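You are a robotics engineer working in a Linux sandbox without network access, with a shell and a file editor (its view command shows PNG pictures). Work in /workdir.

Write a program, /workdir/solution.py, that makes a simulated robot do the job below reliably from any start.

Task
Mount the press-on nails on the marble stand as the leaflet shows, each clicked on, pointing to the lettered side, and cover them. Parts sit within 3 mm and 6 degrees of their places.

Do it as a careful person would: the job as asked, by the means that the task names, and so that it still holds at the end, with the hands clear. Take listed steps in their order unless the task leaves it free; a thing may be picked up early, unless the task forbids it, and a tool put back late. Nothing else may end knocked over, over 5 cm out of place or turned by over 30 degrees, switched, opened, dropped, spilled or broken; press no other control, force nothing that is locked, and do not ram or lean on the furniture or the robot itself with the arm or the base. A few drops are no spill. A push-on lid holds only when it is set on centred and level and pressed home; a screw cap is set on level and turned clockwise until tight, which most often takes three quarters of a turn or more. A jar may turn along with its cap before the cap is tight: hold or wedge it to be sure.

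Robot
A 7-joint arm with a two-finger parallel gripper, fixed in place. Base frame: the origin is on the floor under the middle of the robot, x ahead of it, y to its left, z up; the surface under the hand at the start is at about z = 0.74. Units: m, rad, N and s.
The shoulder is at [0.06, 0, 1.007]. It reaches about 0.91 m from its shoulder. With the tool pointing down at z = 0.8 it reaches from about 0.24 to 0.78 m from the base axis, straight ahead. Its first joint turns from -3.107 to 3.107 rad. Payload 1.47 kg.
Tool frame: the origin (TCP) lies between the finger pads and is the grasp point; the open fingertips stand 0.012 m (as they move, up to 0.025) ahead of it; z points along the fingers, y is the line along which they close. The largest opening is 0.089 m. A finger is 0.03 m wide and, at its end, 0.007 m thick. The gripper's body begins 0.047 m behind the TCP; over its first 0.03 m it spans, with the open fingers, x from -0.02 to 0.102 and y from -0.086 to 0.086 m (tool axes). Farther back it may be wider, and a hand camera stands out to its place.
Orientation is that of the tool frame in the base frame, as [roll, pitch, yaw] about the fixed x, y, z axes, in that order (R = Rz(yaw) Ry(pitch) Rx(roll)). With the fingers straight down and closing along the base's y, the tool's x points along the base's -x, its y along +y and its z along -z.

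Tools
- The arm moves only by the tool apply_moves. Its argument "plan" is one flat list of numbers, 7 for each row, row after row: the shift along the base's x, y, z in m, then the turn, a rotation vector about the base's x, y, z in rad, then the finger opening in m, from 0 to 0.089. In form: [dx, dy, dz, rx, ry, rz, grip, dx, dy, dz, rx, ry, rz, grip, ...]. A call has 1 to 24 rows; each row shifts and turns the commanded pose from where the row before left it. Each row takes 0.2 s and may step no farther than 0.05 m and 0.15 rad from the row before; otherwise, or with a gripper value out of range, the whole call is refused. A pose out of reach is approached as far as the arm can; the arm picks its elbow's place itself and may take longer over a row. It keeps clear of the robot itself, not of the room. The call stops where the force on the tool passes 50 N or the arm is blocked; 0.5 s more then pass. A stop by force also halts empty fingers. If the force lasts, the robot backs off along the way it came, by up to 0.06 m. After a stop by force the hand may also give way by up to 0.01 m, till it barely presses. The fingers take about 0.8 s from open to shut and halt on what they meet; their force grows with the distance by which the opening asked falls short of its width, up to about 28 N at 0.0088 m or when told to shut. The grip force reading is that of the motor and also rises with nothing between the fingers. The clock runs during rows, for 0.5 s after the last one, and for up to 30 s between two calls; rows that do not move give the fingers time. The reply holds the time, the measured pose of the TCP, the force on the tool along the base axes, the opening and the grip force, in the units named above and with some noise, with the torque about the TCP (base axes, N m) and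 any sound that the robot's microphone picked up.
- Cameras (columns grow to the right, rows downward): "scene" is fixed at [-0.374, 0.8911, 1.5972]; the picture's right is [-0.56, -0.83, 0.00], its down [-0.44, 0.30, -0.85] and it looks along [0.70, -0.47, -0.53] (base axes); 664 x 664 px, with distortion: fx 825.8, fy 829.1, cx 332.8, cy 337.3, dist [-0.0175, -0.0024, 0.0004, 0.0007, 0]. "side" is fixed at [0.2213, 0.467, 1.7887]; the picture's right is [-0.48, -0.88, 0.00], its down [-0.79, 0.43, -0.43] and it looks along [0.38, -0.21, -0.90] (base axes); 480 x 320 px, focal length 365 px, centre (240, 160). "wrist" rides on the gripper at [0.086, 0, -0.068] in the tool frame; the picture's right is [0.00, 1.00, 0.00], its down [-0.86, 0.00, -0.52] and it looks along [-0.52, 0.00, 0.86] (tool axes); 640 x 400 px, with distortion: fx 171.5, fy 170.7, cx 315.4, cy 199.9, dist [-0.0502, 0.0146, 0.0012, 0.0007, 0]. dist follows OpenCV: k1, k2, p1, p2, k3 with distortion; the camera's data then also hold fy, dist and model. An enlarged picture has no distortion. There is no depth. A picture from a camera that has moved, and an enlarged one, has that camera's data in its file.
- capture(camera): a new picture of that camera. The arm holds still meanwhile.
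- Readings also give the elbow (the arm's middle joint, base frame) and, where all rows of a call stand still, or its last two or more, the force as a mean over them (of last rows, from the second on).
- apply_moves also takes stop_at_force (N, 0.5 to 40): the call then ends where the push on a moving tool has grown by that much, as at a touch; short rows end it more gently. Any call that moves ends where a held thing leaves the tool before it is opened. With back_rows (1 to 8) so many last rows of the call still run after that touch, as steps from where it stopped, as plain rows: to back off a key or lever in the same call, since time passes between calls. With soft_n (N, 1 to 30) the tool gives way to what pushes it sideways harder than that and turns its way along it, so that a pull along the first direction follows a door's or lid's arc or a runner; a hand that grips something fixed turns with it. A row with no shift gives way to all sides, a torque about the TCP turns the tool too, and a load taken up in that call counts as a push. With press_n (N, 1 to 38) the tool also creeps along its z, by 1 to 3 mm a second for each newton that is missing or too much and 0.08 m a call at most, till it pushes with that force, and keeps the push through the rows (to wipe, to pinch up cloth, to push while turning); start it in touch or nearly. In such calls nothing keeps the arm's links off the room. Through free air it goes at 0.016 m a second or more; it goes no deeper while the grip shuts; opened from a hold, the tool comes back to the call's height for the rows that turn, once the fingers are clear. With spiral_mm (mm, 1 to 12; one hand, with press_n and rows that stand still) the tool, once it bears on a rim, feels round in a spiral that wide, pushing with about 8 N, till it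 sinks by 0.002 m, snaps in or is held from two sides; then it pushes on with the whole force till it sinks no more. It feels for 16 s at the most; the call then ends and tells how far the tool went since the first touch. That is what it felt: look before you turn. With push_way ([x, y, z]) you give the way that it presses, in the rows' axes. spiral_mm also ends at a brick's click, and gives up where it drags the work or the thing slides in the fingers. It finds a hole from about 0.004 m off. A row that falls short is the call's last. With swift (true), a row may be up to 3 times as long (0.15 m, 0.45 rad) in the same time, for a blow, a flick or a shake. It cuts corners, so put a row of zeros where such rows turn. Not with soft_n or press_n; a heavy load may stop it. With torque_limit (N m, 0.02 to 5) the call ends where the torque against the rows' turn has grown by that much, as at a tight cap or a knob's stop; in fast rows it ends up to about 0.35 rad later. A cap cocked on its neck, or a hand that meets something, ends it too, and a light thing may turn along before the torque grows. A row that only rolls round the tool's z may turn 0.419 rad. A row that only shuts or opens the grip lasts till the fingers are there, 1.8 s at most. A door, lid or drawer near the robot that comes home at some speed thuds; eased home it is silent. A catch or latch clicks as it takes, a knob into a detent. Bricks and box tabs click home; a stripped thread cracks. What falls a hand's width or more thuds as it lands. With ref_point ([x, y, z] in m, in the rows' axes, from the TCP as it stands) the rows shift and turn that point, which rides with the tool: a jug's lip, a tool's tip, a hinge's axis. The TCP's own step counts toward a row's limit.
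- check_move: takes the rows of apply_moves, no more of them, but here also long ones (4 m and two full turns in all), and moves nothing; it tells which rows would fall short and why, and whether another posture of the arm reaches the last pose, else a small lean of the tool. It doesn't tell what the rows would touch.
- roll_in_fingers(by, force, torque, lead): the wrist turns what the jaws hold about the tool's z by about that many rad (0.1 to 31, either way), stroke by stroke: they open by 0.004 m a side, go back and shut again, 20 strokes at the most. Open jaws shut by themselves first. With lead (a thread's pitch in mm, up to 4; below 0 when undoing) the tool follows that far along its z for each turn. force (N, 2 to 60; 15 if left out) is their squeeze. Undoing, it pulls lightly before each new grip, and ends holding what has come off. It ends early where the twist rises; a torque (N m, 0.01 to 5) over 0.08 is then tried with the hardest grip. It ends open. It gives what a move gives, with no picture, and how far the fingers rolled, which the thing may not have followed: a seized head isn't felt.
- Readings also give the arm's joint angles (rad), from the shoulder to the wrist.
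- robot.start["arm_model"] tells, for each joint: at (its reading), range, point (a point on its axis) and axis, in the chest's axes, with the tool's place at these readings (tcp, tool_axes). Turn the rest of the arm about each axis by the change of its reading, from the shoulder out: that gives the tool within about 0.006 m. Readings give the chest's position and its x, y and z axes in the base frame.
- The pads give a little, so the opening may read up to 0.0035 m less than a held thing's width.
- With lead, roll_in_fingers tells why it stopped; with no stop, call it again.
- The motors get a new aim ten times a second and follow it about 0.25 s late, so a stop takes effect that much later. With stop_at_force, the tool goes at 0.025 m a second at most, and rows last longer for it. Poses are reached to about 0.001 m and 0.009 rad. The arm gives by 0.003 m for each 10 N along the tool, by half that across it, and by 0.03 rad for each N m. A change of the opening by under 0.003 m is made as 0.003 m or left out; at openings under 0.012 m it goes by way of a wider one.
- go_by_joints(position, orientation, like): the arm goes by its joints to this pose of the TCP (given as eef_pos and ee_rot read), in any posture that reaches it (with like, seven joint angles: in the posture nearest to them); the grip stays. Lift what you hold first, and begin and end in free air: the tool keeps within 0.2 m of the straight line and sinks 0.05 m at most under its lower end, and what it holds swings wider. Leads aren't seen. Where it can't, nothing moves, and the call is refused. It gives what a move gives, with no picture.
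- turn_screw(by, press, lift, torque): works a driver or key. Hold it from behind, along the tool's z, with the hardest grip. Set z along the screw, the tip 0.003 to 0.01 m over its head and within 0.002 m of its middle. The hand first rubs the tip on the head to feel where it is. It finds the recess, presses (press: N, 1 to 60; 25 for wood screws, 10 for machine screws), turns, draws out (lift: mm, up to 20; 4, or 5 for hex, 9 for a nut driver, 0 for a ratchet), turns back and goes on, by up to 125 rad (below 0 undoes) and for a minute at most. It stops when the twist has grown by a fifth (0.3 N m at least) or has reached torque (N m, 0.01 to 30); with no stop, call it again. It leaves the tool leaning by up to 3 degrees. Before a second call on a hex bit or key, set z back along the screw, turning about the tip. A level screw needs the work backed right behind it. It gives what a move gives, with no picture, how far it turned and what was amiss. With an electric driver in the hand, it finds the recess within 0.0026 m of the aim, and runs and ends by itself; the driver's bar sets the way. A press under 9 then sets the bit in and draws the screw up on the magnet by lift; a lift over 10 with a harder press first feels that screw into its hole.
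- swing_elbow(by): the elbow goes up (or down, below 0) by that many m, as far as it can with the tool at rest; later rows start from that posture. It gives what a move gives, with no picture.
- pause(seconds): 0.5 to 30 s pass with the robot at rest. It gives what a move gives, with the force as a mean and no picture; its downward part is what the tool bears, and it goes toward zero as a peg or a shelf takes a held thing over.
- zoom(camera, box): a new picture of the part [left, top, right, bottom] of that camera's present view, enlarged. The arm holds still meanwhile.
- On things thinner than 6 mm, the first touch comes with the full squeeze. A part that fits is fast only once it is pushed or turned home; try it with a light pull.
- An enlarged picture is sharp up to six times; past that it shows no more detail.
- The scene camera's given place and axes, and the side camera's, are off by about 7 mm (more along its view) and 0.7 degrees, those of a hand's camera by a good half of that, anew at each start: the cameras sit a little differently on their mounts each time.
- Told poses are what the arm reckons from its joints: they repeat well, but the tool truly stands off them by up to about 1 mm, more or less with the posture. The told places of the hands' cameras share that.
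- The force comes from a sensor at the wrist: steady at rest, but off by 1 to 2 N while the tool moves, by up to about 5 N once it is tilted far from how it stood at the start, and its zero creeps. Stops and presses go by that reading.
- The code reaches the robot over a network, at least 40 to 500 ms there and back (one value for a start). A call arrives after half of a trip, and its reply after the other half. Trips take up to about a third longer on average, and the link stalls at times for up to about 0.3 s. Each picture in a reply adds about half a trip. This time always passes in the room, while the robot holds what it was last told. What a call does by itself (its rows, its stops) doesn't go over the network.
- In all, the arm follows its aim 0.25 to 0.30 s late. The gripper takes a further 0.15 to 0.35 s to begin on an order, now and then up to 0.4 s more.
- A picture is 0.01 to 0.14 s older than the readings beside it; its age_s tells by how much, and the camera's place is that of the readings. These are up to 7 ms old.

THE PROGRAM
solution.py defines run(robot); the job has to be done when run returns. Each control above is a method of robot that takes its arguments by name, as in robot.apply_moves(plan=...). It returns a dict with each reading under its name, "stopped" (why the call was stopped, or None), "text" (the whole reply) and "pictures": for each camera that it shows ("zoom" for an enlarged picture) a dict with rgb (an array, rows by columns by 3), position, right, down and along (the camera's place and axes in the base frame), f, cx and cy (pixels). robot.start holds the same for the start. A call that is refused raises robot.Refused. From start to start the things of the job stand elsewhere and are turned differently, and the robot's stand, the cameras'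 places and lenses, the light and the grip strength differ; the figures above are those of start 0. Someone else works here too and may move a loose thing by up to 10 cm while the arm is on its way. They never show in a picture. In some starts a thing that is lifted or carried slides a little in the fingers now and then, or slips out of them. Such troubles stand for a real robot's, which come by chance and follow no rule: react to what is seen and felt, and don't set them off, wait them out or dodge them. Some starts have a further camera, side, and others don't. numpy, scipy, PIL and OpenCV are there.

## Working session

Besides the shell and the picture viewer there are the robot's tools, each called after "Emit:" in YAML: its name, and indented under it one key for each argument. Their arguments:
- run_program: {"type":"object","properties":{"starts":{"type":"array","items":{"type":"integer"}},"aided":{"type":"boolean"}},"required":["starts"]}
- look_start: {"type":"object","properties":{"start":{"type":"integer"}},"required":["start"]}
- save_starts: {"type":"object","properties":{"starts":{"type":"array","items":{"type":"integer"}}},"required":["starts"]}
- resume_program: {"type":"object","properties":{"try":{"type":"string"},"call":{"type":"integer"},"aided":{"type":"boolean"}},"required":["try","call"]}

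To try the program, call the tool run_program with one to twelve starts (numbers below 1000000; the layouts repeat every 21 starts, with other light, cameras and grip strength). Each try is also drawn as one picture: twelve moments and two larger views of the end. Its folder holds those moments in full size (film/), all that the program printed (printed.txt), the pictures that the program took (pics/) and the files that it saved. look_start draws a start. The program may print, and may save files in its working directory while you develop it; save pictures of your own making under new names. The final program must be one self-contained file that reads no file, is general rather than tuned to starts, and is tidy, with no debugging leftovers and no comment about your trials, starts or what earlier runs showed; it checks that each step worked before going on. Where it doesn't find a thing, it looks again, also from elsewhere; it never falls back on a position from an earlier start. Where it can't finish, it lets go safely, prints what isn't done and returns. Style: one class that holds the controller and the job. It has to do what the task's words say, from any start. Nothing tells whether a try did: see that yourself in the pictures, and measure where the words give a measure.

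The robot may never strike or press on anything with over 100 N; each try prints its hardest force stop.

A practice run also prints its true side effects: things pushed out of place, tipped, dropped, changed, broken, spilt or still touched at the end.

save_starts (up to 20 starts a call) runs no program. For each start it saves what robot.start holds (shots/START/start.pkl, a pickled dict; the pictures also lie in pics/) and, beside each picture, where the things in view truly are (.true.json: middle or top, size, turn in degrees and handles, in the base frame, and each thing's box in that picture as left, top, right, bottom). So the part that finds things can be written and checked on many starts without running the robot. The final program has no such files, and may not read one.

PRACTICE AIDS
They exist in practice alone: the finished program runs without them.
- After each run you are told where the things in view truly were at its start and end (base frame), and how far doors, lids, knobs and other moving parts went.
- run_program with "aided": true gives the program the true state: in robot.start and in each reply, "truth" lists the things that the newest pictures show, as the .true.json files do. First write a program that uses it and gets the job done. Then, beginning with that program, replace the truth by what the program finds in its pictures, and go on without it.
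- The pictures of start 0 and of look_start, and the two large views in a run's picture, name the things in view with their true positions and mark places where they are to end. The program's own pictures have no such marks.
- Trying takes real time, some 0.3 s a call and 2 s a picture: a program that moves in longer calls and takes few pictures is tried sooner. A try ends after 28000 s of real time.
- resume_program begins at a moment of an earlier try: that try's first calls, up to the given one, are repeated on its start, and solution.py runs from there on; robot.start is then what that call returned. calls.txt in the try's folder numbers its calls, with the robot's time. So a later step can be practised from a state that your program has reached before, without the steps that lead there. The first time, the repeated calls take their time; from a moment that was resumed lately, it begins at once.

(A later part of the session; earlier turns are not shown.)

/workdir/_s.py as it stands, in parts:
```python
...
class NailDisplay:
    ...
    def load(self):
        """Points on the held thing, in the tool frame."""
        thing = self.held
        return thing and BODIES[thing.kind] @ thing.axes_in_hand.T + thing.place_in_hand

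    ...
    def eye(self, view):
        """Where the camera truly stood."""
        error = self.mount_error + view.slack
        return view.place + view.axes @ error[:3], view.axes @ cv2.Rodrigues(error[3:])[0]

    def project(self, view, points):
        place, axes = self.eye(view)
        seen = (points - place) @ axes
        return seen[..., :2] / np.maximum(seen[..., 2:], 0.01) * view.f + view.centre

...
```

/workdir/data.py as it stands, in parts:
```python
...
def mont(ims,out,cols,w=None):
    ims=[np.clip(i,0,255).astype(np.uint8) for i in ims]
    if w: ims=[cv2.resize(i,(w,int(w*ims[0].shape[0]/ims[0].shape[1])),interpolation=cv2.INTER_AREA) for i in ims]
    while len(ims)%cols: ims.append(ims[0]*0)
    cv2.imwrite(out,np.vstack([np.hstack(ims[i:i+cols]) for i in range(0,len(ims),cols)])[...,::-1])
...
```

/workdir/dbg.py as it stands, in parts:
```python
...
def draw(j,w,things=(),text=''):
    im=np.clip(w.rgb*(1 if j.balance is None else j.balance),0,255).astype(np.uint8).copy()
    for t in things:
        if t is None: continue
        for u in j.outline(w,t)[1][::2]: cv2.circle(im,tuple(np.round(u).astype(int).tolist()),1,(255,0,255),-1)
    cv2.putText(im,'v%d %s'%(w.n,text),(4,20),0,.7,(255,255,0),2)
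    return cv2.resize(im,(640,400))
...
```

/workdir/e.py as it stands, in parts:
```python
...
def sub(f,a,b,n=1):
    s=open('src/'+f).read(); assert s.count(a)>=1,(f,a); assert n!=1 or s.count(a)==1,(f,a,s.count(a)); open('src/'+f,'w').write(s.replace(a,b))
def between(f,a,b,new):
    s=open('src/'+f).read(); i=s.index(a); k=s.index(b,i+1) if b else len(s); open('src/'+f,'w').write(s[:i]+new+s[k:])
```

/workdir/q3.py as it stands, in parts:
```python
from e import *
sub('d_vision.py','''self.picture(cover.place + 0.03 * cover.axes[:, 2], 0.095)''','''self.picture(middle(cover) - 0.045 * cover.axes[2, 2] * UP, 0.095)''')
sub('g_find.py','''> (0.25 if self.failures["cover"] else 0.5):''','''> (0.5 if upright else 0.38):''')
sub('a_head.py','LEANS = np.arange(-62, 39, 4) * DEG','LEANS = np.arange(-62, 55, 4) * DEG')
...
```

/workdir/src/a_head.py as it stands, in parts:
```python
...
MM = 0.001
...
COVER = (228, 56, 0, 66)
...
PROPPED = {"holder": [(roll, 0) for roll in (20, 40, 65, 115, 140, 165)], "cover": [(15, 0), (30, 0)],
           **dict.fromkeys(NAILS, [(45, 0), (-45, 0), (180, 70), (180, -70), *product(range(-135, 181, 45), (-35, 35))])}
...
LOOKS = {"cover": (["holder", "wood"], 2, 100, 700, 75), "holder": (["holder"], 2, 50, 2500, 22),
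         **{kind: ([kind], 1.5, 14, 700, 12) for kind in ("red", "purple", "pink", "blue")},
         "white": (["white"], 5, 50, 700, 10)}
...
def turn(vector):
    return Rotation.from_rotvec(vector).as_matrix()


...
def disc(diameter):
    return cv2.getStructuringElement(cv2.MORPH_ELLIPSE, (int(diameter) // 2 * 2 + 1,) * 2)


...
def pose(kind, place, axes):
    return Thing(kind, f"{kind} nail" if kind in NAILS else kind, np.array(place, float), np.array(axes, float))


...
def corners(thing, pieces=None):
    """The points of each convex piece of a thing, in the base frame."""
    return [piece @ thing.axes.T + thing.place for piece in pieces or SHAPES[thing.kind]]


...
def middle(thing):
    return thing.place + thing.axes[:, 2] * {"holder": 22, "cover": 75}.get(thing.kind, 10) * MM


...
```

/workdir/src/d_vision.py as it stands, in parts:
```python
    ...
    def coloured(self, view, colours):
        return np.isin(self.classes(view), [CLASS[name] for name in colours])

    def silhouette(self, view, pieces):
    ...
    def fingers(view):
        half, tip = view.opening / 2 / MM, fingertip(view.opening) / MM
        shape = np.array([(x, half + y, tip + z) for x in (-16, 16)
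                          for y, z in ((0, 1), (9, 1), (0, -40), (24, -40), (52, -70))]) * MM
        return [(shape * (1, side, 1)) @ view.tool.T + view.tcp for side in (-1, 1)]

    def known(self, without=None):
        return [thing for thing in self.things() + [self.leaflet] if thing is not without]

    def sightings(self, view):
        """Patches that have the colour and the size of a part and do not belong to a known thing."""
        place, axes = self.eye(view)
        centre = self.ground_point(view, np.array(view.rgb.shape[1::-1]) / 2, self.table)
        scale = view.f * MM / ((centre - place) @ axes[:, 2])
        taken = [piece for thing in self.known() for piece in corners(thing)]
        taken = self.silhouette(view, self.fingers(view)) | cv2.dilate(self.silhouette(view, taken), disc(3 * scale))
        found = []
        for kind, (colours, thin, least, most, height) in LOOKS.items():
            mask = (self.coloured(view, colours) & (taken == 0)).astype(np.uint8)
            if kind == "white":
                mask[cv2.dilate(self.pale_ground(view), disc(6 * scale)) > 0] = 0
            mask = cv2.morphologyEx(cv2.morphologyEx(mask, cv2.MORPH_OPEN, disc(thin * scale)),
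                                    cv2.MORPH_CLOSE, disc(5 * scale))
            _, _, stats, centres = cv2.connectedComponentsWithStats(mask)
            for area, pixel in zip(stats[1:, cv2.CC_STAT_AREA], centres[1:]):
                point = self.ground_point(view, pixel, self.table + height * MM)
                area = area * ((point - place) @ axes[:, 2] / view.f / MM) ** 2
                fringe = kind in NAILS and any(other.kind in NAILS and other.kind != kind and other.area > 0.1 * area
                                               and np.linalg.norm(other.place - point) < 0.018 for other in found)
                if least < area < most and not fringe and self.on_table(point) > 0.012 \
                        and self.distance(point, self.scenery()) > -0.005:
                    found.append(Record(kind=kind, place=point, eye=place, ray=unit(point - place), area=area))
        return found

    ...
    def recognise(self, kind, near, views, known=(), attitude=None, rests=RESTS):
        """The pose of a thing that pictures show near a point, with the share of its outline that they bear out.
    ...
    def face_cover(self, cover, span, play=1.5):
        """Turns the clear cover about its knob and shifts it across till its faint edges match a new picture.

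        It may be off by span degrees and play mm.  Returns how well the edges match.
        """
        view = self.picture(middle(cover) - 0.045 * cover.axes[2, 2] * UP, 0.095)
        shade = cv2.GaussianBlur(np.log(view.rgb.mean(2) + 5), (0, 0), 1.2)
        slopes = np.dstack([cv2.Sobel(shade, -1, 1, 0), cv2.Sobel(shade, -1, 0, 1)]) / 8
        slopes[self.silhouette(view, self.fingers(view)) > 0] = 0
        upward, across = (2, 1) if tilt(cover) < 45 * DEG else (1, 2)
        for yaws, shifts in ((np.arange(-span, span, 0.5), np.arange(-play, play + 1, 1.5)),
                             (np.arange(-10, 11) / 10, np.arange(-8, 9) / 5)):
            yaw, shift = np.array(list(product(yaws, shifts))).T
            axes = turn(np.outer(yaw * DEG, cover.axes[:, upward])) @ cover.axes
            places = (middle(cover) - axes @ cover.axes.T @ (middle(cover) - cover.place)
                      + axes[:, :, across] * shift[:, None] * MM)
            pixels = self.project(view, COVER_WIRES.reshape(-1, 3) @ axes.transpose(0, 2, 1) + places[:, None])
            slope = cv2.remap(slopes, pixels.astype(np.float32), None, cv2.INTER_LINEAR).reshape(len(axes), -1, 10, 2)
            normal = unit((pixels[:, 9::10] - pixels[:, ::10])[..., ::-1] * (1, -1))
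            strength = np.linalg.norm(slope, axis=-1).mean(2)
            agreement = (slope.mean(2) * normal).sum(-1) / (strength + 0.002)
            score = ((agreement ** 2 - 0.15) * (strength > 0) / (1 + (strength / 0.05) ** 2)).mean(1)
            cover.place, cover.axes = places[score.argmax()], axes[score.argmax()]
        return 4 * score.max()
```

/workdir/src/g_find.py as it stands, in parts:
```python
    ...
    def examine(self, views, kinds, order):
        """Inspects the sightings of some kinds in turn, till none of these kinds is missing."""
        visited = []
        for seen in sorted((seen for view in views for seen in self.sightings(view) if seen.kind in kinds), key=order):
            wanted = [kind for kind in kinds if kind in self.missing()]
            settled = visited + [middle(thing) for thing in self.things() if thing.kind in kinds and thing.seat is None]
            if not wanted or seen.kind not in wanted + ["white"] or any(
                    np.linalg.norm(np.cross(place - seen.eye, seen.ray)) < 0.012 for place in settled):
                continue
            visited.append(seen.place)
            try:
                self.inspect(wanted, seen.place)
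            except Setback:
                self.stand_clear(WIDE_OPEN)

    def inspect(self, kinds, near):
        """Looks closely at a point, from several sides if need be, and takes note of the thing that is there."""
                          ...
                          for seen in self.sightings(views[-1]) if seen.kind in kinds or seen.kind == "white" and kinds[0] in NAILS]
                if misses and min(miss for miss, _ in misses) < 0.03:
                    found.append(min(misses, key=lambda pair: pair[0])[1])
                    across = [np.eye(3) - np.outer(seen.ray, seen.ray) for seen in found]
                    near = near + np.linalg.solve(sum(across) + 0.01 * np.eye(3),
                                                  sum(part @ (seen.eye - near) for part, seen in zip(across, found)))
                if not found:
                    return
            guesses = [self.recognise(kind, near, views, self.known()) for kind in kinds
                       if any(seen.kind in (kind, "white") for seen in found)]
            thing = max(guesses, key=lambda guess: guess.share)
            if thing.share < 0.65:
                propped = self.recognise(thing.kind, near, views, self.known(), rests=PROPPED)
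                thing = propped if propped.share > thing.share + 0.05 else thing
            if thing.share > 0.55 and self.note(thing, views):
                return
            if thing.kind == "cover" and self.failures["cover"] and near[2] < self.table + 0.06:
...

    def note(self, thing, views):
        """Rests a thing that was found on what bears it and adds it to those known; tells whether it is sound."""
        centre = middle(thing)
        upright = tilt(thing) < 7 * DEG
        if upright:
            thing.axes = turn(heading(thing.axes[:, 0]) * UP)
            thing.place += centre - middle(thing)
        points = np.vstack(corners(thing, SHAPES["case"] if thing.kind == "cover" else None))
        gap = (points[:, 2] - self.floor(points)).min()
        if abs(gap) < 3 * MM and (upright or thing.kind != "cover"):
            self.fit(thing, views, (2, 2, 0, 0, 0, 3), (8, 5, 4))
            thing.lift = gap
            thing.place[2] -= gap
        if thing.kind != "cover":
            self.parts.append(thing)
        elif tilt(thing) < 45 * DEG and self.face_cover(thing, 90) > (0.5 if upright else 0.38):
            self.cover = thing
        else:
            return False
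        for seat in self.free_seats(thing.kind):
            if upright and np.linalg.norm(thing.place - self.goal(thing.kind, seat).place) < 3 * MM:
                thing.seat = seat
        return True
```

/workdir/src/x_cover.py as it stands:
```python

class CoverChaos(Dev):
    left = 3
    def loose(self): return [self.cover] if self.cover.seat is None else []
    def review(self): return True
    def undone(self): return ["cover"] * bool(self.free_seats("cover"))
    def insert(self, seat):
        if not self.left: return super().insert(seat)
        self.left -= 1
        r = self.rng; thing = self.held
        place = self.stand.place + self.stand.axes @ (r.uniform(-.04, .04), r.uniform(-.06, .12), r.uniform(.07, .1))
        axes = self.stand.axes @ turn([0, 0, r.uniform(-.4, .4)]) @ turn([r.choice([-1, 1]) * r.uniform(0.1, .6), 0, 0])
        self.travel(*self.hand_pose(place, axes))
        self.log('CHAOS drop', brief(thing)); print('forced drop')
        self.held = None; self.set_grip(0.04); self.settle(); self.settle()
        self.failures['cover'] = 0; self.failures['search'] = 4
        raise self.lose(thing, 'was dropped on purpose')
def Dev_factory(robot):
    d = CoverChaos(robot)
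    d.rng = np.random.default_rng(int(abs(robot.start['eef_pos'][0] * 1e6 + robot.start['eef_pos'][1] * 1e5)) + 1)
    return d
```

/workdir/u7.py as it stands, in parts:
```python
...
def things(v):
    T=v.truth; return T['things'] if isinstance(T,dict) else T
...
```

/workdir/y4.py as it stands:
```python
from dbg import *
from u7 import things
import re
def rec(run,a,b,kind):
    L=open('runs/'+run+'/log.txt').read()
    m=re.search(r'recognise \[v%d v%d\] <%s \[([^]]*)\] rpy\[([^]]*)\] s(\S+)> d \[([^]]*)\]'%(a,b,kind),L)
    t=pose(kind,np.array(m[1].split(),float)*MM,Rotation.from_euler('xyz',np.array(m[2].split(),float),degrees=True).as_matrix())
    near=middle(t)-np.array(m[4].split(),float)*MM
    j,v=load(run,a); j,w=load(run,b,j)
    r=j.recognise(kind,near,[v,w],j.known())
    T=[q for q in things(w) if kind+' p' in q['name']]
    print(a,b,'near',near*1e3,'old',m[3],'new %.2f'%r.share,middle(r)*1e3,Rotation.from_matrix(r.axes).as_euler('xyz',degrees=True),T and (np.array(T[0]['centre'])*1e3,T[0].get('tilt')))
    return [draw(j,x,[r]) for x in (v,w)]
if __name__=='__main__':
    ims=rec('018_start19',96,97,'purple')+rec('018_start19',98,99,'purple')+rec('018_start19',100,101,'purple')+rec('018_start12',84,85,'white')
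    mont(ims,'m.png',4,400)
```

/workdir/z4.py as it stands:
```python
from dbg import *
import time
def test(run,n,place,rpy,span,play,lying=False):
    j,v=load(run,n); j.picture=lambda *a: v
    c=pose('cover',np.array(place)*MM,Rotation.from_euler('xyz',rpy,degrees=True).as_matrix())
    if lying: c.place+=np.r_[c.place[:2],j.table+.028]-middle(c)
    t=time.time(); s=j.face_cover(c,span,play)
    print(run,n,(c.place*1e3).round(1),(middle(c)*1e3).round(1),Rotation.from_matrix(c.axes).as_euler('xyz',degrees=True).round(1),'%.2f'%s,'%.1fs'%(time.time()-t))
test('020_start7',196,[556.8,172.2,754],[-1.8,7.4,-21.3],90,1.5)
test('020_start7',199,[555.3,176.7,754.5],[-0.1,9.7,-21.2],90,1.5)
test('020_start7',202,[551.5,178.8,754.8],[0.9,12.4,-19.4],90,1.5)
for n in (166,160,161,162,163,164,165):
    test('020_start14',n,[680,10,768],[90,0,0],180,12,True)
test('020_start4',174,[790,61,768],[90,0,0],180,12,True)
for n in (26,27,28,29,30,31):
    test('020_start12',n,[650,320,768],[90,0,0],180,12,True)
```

```bash
cd /workdir; for s in 0 2 5 8 11 15; do echo == $s; n=$(grep -n "CHAOS drop <cover" runs/021_start$s/log.txt | head -1 | cut -d: -f1); sed -n "$n,\$p" runs/021_start$s/log.txt | sed -E 's/ +/ /g; s/\[ /[/g' | grep "CHAOS\|face_cover\|inspect\|shift\|survey" | cut -c1-140 | head -22; done
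```

```text
== 0
 262.6 #180 CHAOS drop <cover [525.2 176.8 823.8] rpy[12.1 0.1 -84.7] s0.71>
 274.9 #189 inspect [cover] [550.7 46.6 815.1]
 279.9 #193 inspect [cover] [633.3 202.9 815.1]
 291.1 #202 face_cover v46 <cover [573.1 178.4 768.1] rpy[90. 0. 101.1] s0.00> w0.87 d [-2.35 -0.48 0. ] [0. 0. 101.1]
 291.1 #202 shift <cover [573.1 178.4 768.1] rpy[90. 0. 101.1] s0.00> grasp(w16.0 o28.0 tcp[661. 195.6 784.8] lean-2 put-2 c6.1)
 308.1 #212 face_cover v48 <cover [572.4 179.3 768.1] rpy[90. 0. 101.2] s0.67> w1.04 d [-0.39 -0.08 0. ] [0. 0. 0.2]
 350.1 #240 inspect [cover] [380.8 -331.3 768.2]
 361.5 #250 inspect [cover] [377.8 -310.9 815.1]
 368.0 #257 face_cover v53 <cover [346.5 -264.4 768.1] rpy[90. 0. 30.] s0.00> w0.78 d [1.05 -1.82 0. ] [0. 0. 30.]
 368.0 #257 shift <cover [346.5 -264.4 768.1] rpy[90. 0. 30.] s0.00> grasp(w16.0 o28.0 tcp[394.6 -347.8 780.4] lean26 put-62 c2.2)
 382.6 #265 face_cover v55 <cover [343.7 -268. 768.1] rpy[90. 0. 30.] s0.67> w0.81 d [0. -0. 0.] [0. 0. 0.6]
 426.2 #294 inspect [cover] [356.8 -220. 820.4]
 434.0 #302 face_cover v58 <cover [355.8 -222.5 740.1] rpy[0. 0. -0.6] s0.86> w0.94 d [-0.01 0.1 0. ] [0. 0. -0.4]
 444.0 #309 face_cover v60 <cover [356.3 -223.8 740. ] rpy[0. 0. -0.3] s0.76> w0.88 d [-0.01 -0.9 0. ] [0. 0. -0.2]
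 466.4 #323 CHAOS drop <cover [584.2 151.6 832.5] rpy[-9.6 -0. -107.8] s0.86>
 475.7 #331 inspect [cover] [648. 155.5 815.1]
 478.8 #334 survey
 523.4 #369 inspect [cover] [651.7 152. 815.1]
 536.3 #378 face_cover v72 <cover [594. 151. 768.1] rpy[90. 0. 95.7] s0.00> w0.85 d [1.49 0.14 0. ] [0. 0. 95.7]
 536.3 #378 shift <cover [594. 151. 768.1] rpy[90. 0. 95.7] s0.00> grasp(w16.0 o28.0 tcp[683.2 159.9 784.8] lean-2 put-2 c6.2)
 549.5 #385 face_cover v74 <cover [594.3 144.5 768.1] rpy[90. 0. 95.1] s0.55> w1.02 d [-0.8 -0.07 0. ] [-0. 0. 0.]
 592.6 #412 inspect [cover] [394.2 -236.3 768.1]
== 2
 309.7 #189 CHAOS drop <cover [624.3 19.2 829.4] rpy[22.8 0. -95.9] s0.90>
 322.6 #198 survey
 366.4 #229 inspect [cover] [807.9 -521.7 814.9]
 384.5 #237 inspect [cover] [739.1 -554.2 814.9]
 388.2 #240 survey
 448.1 #280 inspect [cover] [518.2 -105.4 814.9]
 458.9 #285 inspect [cover] [961.6 332.3 814.9]
 461.9 #287 inspect [cover] [325.1 581.5 814.9]
 473.1 #294 inspect [cover] [811.3 -584.8 814.9]
 477.4 #296 survey
 538.9 #334 inspect [cover] [687.5 44.5 814.9]
 550.0 #340 inspect [cover] [576.3 361.3 814.9]
 560.5 #346 inspect [cover] [608.7 -512.4 814.9]
 572.2 #354 inspect [cover] [271.7 539.5 814.9]
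 588.0 #364 inspect [cover] [787.1 -569.2 814.9]
 614.5 #380 inspect [cover] [323.6 564.6 814.9]
 634.8 #391 inspect [cover] [863.9 -551.6 814.9]
 638.8 #393 survey
 717.5 #443 inspect [cover] [525.1 -106.9 814.9]
 731.7 #449 inspect [cover] [848.7 -534.6 814.9]
 735.0 #451 inspect [cover] [786.2 -579.7 814.9]
 737.4 #453 inspect [cover] [271.1 593.7 814.9]
== 5
 255.3 #192 CHAOS drop <cover [614.9 20.6 833.3] rpy[9.4 -0. -76.7] s0.90>
 264.8 #200 survey
 298.5 #231 inspect [cover] [735.6 -536.5 814.8]
 314.2 #239 inspect [cover] [892. -502.2 814.8]
 316.2 #241 survey
 364.9 #281 survey
 412.3 #320 inspect [cover] [851.2 -538.7 814.8]
 417.3 #322 survey
 469.1 #368 inspect [cover] [524.8 -377.1 814.8]
 477.0 #372 survey
 508.1 #403 inspect [cover] [672.8 2.5 814.8]
 516.6 #408 inspect [cover] [690.7 -518. 814.8]
 523.2 #414 inspect [cover] [734.6 -514.1 814.8]
== 8
 373.4 #239 CHAOS drop <cover [593. 48. 812.1] rpy[-28.2 0.2 -69.2] s0.84>
 385.1 #248 inspect [cover] [629.6 65.4 814.8]
 392.0 #255 face_cover v55 <cover [616.1 57. 766.9] rpy[0. 0. -67.3] s0.74> w0.77 d [0.18 0.08 0. ] [0. 0. -89.4]
 403.0 #262 face_cover v57 <cover [617.1 58.6 766.9] rpy[0. 0. -67.] s0.81> w1.09 d [0.74 0.31 0. ] [0. 0. 0.4]
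 420.6 #272 CHAOS drop <cover [681.4 63.4 828.7] rpy[19.9 0.2 -104.5] s0.74>
 432.7 #281 inspect [cover] [685.3 -56.8 814.8]
 436.8 #284 inspect [cover] [774.4 80.4 814.8]
 458.7 #297 survey
 503.4 #330 inspect [cover] [743. 39.4 814.8]
 523.5 #342 inspect [cover] [750.9 71.8 814.8]
 531.7 #349 face_cover v75 <cover [706.6 62.1 767.8] rpy[90. 0. 89.4] s0.00> w0.79 d [7.5 -0.07 0. ] [0. 0. 89.4]
 531.7 #349 shift <cover [706.6 62.1 767.8] rpy[90. 0. 89.4] s0.00> grasp(w16.0 o28.0 tcp[793.8 61.2 785.9] lean-6 put-6 c7.1)
 554.7 #360 face_cover v77 <cover [706.4 70.8 767.8] rpy[90. 0. 89.6] s0.65> w0.73 d [-1.5 0.01 0. ] [0. 0. 0.9]
 597.0 #385 inspect [cover] [484.1 -196.1 767.7]
 603.5 #392 face_cover v80 <cover [420.9 -159.2 767.8] rpy[90. 0. 59.7] s0.00> w0.61 d [2.24 -1.32 0. ] [0. 0. 59.7]
 603.5 #392 shift <cover [420.9 -159.2 767.8] rpy[90. 0. 59.7] s0.00> grasp(w16.0 o28.0 tcp[504.1 -207.8 780.1] lean26 put-62 c2.4)
 618.0 #400 face_cover v82 <cover [418.9 -157.7 767.8] rpy[90. 0. 59.4] s0.63> w0.82 d [-1.63 0.97 0. ] [0. -0. -0.9]
 658.9 #425 inspect [cover] [446. -179.8 813.4]
 666.9 #433 face_cover v85 <cover [444.6 -178.3 739.8] rpy[0. 0. -0.5] s0.85> w0.94 d [0. 0.6 0. ] [0. 0. -0.7]
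 679.7 #441 face_cover v87 <cover [445.1 -181.6 740.2] rpy[0. 0. -1.4] s0.70> w0.67 d [-0.04 -1.5 0. ] [0. 0. -0.9]
 701.1 #457 face_cover v90 <cover [609.6 46.6 835.2] rpy[-0.1 0.1 -84.1] s0.52> w0.83 d [-0.6 -0.06 0. ] [0. -0. 0.9]
 707.4 #461 face_cover v92 <cover [610. 46.5 773. ] rpy[0.1 -0.3 -85. ] s0.55> w1.12 d [-0.6 -0.05 -0. ] [-0. 0. 0.1]
== 11
 240.2 #192 CHAOS drop <cover [541.5 28.5 829.1] rpy[17.8 -0.1 -81.7] s0.89>
 252.2 #201 survey
 284.8 #232 inspect [cover] [647.6 46.1 815.2]
 302.4 #247 face_cover v54 <cover [588. 36.9 768.2] rpy[90. 0. 85.3] s0.00> w0.72 d [3.79 -0.33 0. ] [-0. 0. 85.3]
 302.4 #247 shift <cover [588. 36.9 768.2] rpy[90. 0. 85.3] s0.00> grasp(w16.0 o28.0 tcp[676.1 29.6 785.6] lean2 put2 c6.0)
 319.8 #257 face_cover v56 <cover [587.6 46.3 768.2] rpy[90. 0. 85.2] s0.65> w0.81 d [0. 0. 0.] [0. -0. -0.2]
 326.2 #262 inspect [cover] [641.3 42.7 815.2]
 328.7 #265 survey
 367.1 #301 inspect [cover] [646.2 56.2 815.2]
 375.8 #306 inspect [cover] [647.4 21.5 815.2]
 380.9 #313 face_cover v69 <cover [587.4 48.7 768.2] rpy[90. 0. 84.6] s0.00> w0.81 d [-0.8 0.08 0. ] [-0. 0. 84.6]
 380.9 #313 shift <cover [587.4 48.7 768.2] rpy[90. 0. 84.6] s0.00> grasp(w16.0 o28.0 tcp[675.4 40.4 785.6] lean2 put2 c6.6)
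 391.2 #320 face_cover v71 <cover [588.4 46. 768.2] rpy[90. 0. 85.3] s0.64> w0.89 d [0.6 -0.05 0. ] [0. 0. 0.]
 426.7 #348 inspect [cover] [394.4 -195.7 768.2]
 434.1 #357 inspect [cover] [375. -183.7 815.2]
 436.7 #360 survey
 465.6 #390 inspect [cover] [394.2 -170.5 815.2]
 475.5 #398 face_cover v84 <cover [329.4 -157.5 768.2] rpy[90. 0. 60.6] s0.00> w0.82 d [-0.61 0.33 0. ] [0. 0. 60.6]
 475.5 #398 shift <cover [329.4 -157.5 768.2] rpy[90. 0. 60.6] s0.00> grasp(w16.0 o28.0 tcp[414. -205.1 779.2] lean30 put-58 c2.4)
 488.8 #406 face_cover v86 <cover [328. -159.6 768.2] rpy[90. 0. 60.1] s0.66> w0.66 d [-2.7 1.53 0. ] [-0. -0. -0.2]
 521.3 #429 inspect [cover] [357.4 -141.4 814.3]
 527.7 #437 face_cover v89 <cover [357.3 -142.3 740.2] rpy[0. 0. 30.2] s0.89> w0.67 d [0.36 -0.6 0. ] [0. 0. 44.6]
== 15
 242.8 #184 CHAOS drop <cover [630.5 45.4 819.8] rpy[19.4 -0.2 -93.9] s0.90>
 252.4 #192 survey
 286.8 #224 inspect [cover] [909.6 347.8 814.8]
 291.7 #226 inspect [cover] [774.7 -551.5 814.8]
 308.0 #239 survey
 350.0 #278 inspect [cover] [327. 582.4 814.8]
 365.2 #287 inspect [cover] [810.5 -591.4 814.8]
 368.1 #289 survey
 406.2 #324 inspect [cover] [613. -510.2 814.8]
 419.1 #332 inspect [cover] [342.8 569.1 814.8]
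 433.9 #342 inspect [cover] [789.1 -574.6 814.8]
 435.9 #344 inspect [cover] [863.7 -556.8 814.8]
 437.9 #346 survey
 499.4 #396 inspect [cover] [852.9 -537.5 814.8]
 504.3 #398 inspect [cover] [791.5 -583.2 814.8]
 506.1 #400 survey
 540.4 #432 inspect [cover] [919.5 421.3 814.8]
 545.7 #434 inspect [cover] [254.7 541.6 814.8]
 552.9 #439 inspect [cover] [694.8 -563.1 814.8]
 567.0 #449 inspect [cover] [257.4 579.5 814.8]
```

```bash
cd /workdir; cat > z5.py <<'E'
from u7 import *
import glob
ims=[]
for s in (2,5,15,11):
    run='021_start%d'%s
    N=len(glob.glob('runs/'+run+'/v*.pkl')); got=0
    for k in range(36 if s!=11 else 92,N):
        j,v=load(run,k)
        c=[t for t in things(v) if 'cover' in t['name'] and t.get('tilt',0)>60]
        if c and j.cover is None:
            p=j.project(v,np.array(c[0]['centre']))
            if 60<p[0]<v.rgb.shape[1]-60 and 40<p[1]<v.rgb.shape[0]-40:
                ims.append(draw(j,v,[],'%d %s'%(s,[ (x.kind,int(x.area)) for x in j.sightings(v) if x.kind=='cover']))); got+=1
                if got==3: break
mont(ims,'m.png',3,560)
E
python3 z5.py
```

```text
(no output)
```

View /workdir/m.png

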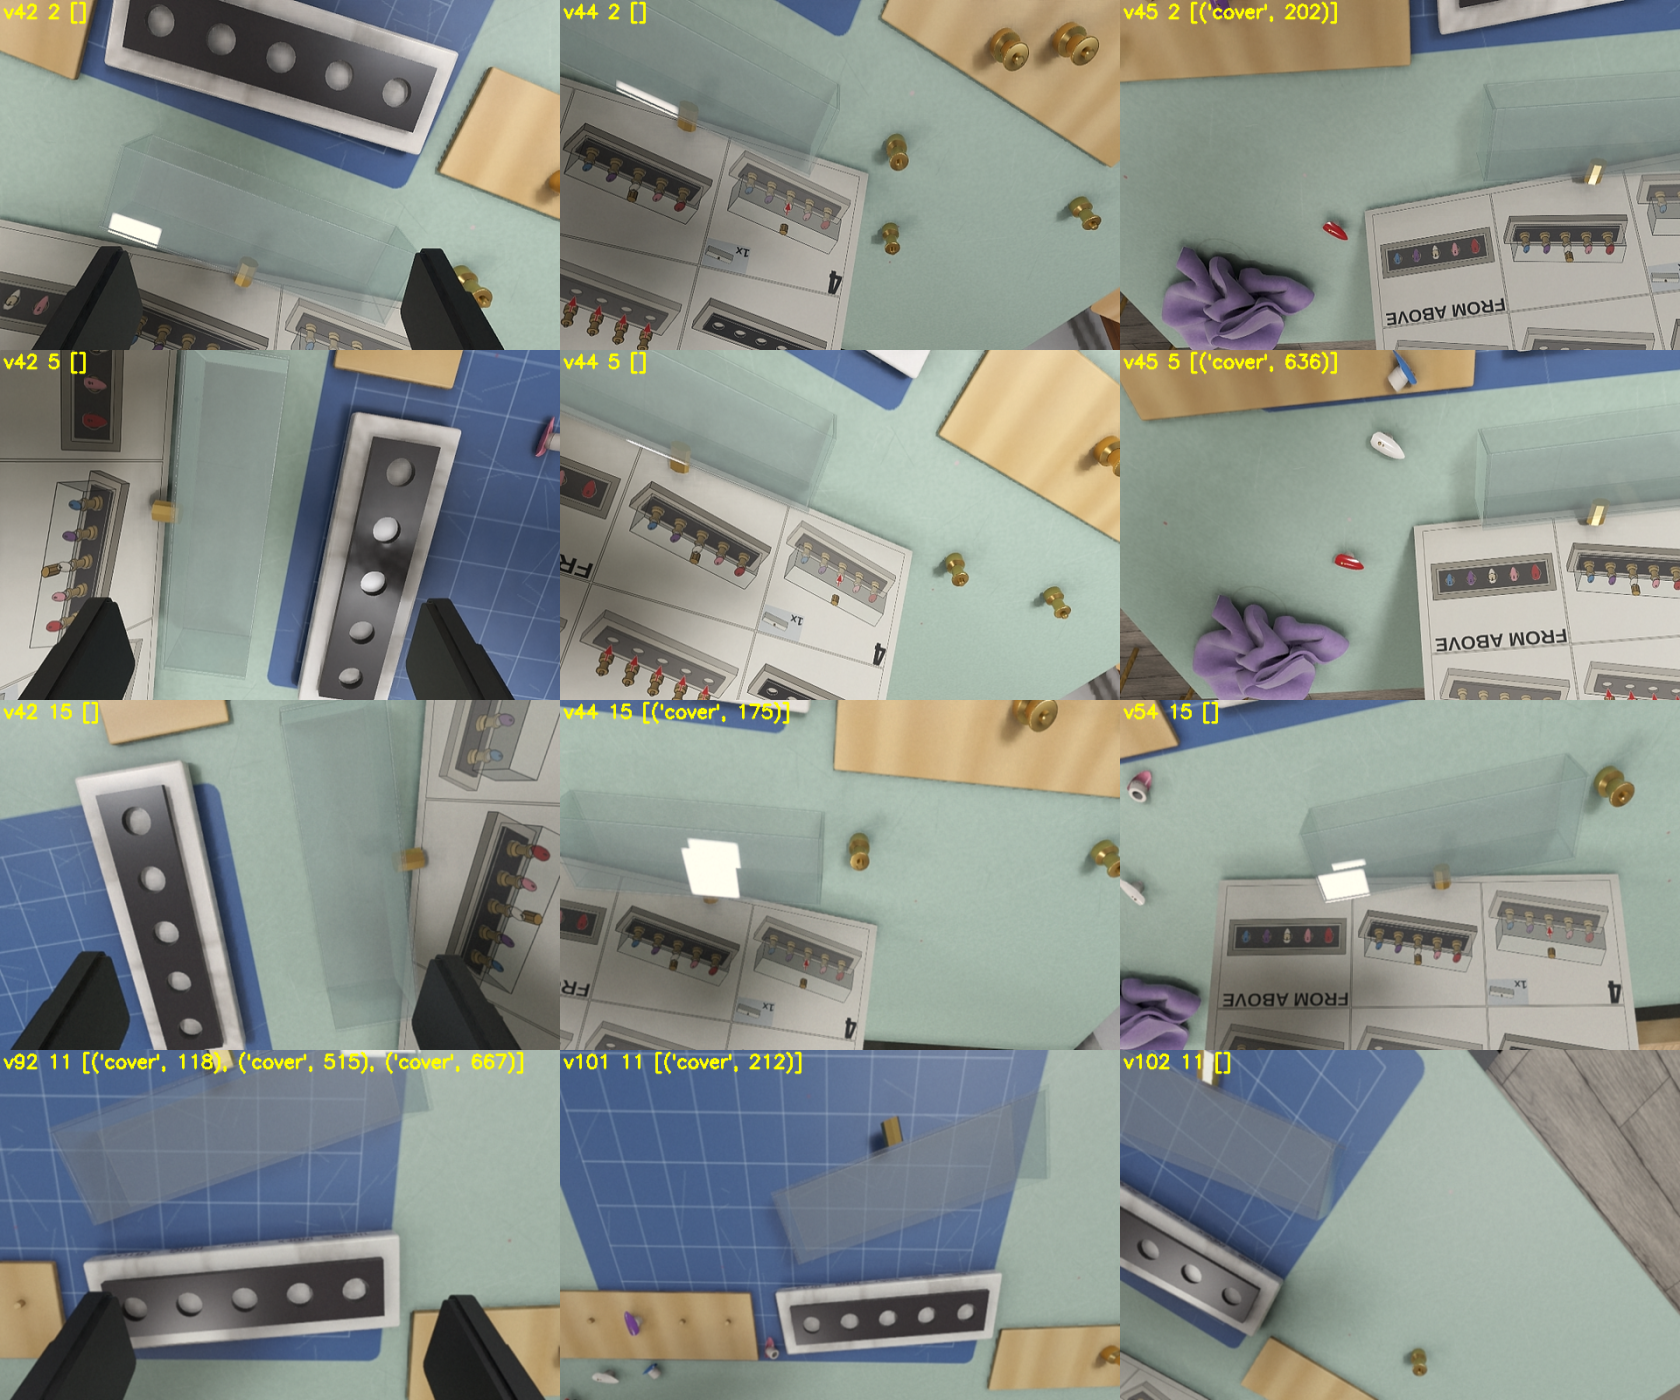

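```bash
cd /workdir; n=$(grep -n "CHAOS drop <cover" runs/021_start11/log.txt | tail -1 | cut -d: -f1); sed -n "$n,\$p" runs/021_start11/log.txt | sed -E 's/ +/ /g; s/\[ /[/g' | grep "CHAOS\|face_cover\|inspect\|shift\|survey\|recog" | cut -c1-140 | head -24; ./lg.sh 021_start11 "SETBACK the cover is no longer" 4 0; cat > q4.py <<'E'
from e import *
between('d_vision.py','''        taken = [piece for thing in self.known()''','''            if kind == "white":''','''        taken, leaflet = (cv2.dilate(self.silhouette(view, [piece for thing in things for piece in corners(thing)]),
                                     disc(3 * scale)) for things in (self.things(), [self.leaflet]))
        taken |= self.silhouette(view, self.fingers(view))
        found = []
        for kind, (colours, thin, least, most, height) in LOOKS.items():
            mask = (self.coloured(view, colours) & (taken == 0)).astype(np.uint8)
            if kind == "cover" and self.failures["cover"]:
                least, height = 40, 50
            else:
                mask[leaflet > 0] = 0
''')
sub('d_vision.py','''    def known(self, without=None):
        return [thing for thing in self.things() + [self.leaflet] if thing is not without]

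''','')
sub('d_vision.py','''        """Patches that have the colour and the size of a part and do not belong to a known thing."""
''','''        """Patches that have the colour and the size of a part and do not belong to a known thing.

        The knob of a cover that has fallen may be lower, half hidden and in front of the leaflet.
        """
''')
between('g_find.py','''            guesses = [self.recognise(kind, near, views, self.known())''','''    def note(self''','''            known = self.things() + [self.leaflet]
            guesses = [self.recognise(kind, near, views, known) for kind in kinds
                       if any(seen.kind in (kind, "white") for seen in found)]
            thing = max(guesses, key=lambda guess: guess.share)
            if thing.share < 0.65:
                propped = self.recognise(thing.kind, near, views, known, rests=PROPPED)
                thing = propped if propped.share > thing.share + 0.05 else thing
            if thing.share > 0.55 and self.note(thing, views):
                return
            if thing.kind == "cover" and self.failures["cover"] and self.note_lying_cover(found[-1]):
                return

    def note_lying_cover(self, knob):
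        """Looks for the cover on its side round a sighting of its knob; tells whether it is there."""
        cover = pose("cover", knob.eye, turn([np.pi / 2, 0, 0]))
        cover.place += knob.eye + knob.ray * (self.table + COVER[1] / 2 * MM - knob.eye[2]) / knob.ray[2] - middle(cover)
        if self.face_cover(cover, 180, 12) > 0.5:
            self.cover = cover
        return self.cover is not None

''')
E
python3 q4.py; grep -n "known()" src/*.py y4.py; python3 z5.py; python3 - <<'E'
from u7 import *
for s,ks in ((2,(42,44,45)),(5,(42,44,45)),(15,(42,44,54)),(11,(92,101))):
    for k in ks:
        j,v=load('021_start%d'%s,k); j.failures['cover']=1
        print(s,k,[((x.place*1e3).round(),int(x.area)) for x in j.sightings(v) if x.kind=='cover'])
E
```

```text
 547.5 #455 CHAOS drop <cover [467.9 81.8 815. ] rpy[11.6 -0.1 -75.9] s0.89>
 556.7 #464 inspect [cover] [539.5 175.2 815.2]
 559.5 #467 inspect [cover] [359.5 50.2 815.2]
 564.8 #471 inspect [cover] [513.1 252.3 815.2]
 569.1 #475 survey
 603.4 #506 inspect [cover] [354.5 37.4 815.2]
 612.6 #510 inspect [cover] [914.3 403. 815.2]
 614.5 #512 inspect [cover] [829.8 -496.1 815.2]
 625.6 #522 recognise [v104 v105] <cover [880.3 -531. 742.5] rpy[-0.6 -4.1 -15.3] s0.35> d [10.73 -4.64 -4.5 ] 
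 625.6 #522 recognise [v104 v105] <cover [907.9 -553.5 753.3] rpy[31. 14.1 -149.4] s0.30> d [10.11 -4.08 -6.19] 
 628.2 #524 inspect [cover] [744.2 -545.6 815.2]
 630.8 #527 survey
 670.0 #566 inspect [cover] [615.6 177.7 815.2]
 681.4 #573 inspect [cover] [353.4 49.6 815.2]
 686.9 #577 inspect [cover] [353.3 22.1 815.2]
 689.3 #580 inspect [cover] [278.3 618. 815.2]
 695.7 #586 survey
 733.8 #621 inspect [cover] [351.9 39.3 815.2]
 744.1 #626 inspect [cover] [712.8 570.9 815.2]
 752.8 #632 inspect [cover] [726.2 -510.2 815.2]
 767.2 #642 inspect [cover] [245.4 600. 815.2]
 780.7 #652 inspect [cover] [848.5 -475.8 815.2]
 795.2 #662 survey
 841.8 #705 inspect [cover] [771.3 -522.4 815.2]
 302.4 #247 pick <cover [588. 36.9 768.2] rpy[90. 0. 85.3] s0.00> grasp(w16.0 o28.0 tcp[676.1 29.6 785.6] lean2 put2 c6.0)
 319.8 #256 recognise [v55] <cover [587.6 46. 768.2] rpy[90. 0. 85.4] s0.65> d [-0.41 9.23 0. ] dyaw 0.1
 319.8 #256 refit v55 <cover [590. 32.7 768.2] rpy[90. 0. 85.1] s0.25> d [2.06 -4.18 0. ] [0. 0. -0.2]
 319.8 #257 face_cover v56 <cover [587.6 46.3 768.2] rpy[90. 0. 85.2] s0.65> w0.81 d [0. 0. 0.] [0. -0. -0.2]
 319.8 #257 SETBACK the cover is no longer where it was
y4.py:10:    r=j.recognise(kind,near,[v,w],j.known())
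2 42 [(array([695.,  18., 790.]), 198), (array([720.,  83., 790.]), 53), (array([721., 104., 790.]), 51), (array([721., 124., 790.]), 44)]
2 44 [(array([697.,  24., 790.]), 173), (array([719.,  86., 790.]), 54), (array([720., 105., 790.]), 51), (array([721., 125., 790.]), 50), (array([722., 145., 790.]), 51), (array([723., 166., 790.]), 50)]
2 45 [(array([691.,   9., 790.]), 247), (array([718.,  80., 790.]), 50), (array([ 834., -554.,  790.]), 239)]
5 42 [(array([730., -62., 790.]), 260), (array([694.,  12., 790.]), 261)]
5 44 [(array([692.,  24., 790.]), 178), (array([716., 144., 790.]), 50), (array([719., 164., 790.]), 55), (array([722., 184., 790.]), 49), (array([725., 204., 790.]), 51), (array([728., 225., 790.]), 49), (array([706., 589., 790.]), 65)]
5 45 [(array([686.,   7., 790.]), 290), (array([ 956., -102.,  790.]), 193), (array([962., -70., 790.]), 171), (array([968., -38., 790.]), 143), (array([974.,  -5., 790.]), 100), (array([986., 123., 790.]), 67), (array([980.,  29., 790.]), 40)]
15 42 [(array([776., 129., 790.]), 67), (array([770., 110., 790.]), 63), (array([727.,  52., 790.]), 233)]
15 44 [(array([724.,  53., 790.]), 73), (array([765., 112., 790.]), 74), (array([772., 130., 790.]), 78), (array([780., 149., 790.]), 76), (array([786., 168., 790.]), 70), (array([793., 187., 790.]), 57), (array([945., 364., 790.]), 207)]
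15 54 [(array([721.,  45., 790.]), 201), (array([766., 108., 790.]), 50), (array([773., 128., 790.]), 51), (array([780., 148., 790.]), 54), (array([786., 168., 790.]), 51), (array([794., 189., 790.]), 56), (array([ 940., -275.,  790.]), 120), (array([ 949., -247.,  790.]), 45)]
11 92 [(array([355.,  46., 790.]), 148), (array([527., 273., 790.]), 645)]
11 101 [(array([352.,  41., 790.]), 252)]
```

```bash
cd /workdir; cat > q5.py <<'E'
from e import *
sub('d_vision.py','least, height = 40, 50','height = 50')
sub('d_vision.py','may be lower, half hidden and in front','may be lower, and in front')
sub('d_vision.py','''        for yaws, shifts in ((np.arange(-span, span, 0.5), np.arange(-play, play + 1, 1.5)),
                             (np.arange(-10, 11) / 10, np.arange(-8, 9) / 5)):
''','''        for yaws, shifts, way in ((np.arange(-span, span, 0.5), np.arange(-play, play + 1, 1.5), across),
                                  ([0], np.arange(1.5 - play, play - 1, 0.5), 0),
                                  (np.arange(-10, 11) / 10, np.arange(-8, 9) / 5, across)):
''')
sub('d_vision.py','axes[:, :, across] * shift','axes[:, :, way] * shift')
sub('d_vision.py','and shifts it across till','and shifts it till')
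sub('g_find.py','''                self.inspect(wanted, seen.place)
''','''                self.inspect(wanted, seen.place)
                self.note_lying_cover(seen)
''')
sub('g_find.py','''            if thing.share > 0.55 and self.note(thing, views):
                return
            if thing.kind == "cover" and self.failures["cover"] and self.note_lying_cover(found[-1]):
                return
''','''            if thing.share > 0.55 and self.note(thing, views) or self.note_lying_cover(found[-1]):
                return
''')
sub('g_find.py','''        """Looks for the cover on its side round a sighting of its knob; tells whether it is there."""
''','''        """Looks for a fallen cover on its side, round a sighting of its knob; tells whether it was found there."""
        if self.cover or not self.failures["cover"]:
            return False
''')
sub('x_cover.py',"self.failures['search'] = 4","self.failures['search'] = 6")
E
python3 q5.py; sed -i 's/j.known()/j.things()+[j.leaflet]/' y4.py; python3 z4.py | head -6; ./build.sh dev src/x_cover.py
```

```text
020_start7 196 [555.9 171.8 754.1] [565.7 170.5 828.5] [ -6.5   4.  -66.3] 0.53 0.2s
020_start7 199 [555.8 176.9 754.4] [567.6 172.4 828.4] [ -7.    6.7 -67.1] 0.63 0.2s
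020_start7 202 [552.1 179.1 754.7] [566.9 172.6 827.9] [ -8.5   9.1 -67. ] 0.60 0.2s
020_start14 166 [599.6   6.3 767.6] [674.5  10.7 767.6] [90.   0.  93.4] 1.18 2.2s
020_start14 160 [600.4   8.4 767.6] [675.1  14.6 767.6] [90.   0.  94.8] 0.39 1.8s
020_start14 161 [599.8  -6.3 767.6] [674.6  -0.5 767.6] [90.   0.  94.5] 0.32 2.2s
1894 solution.py
```

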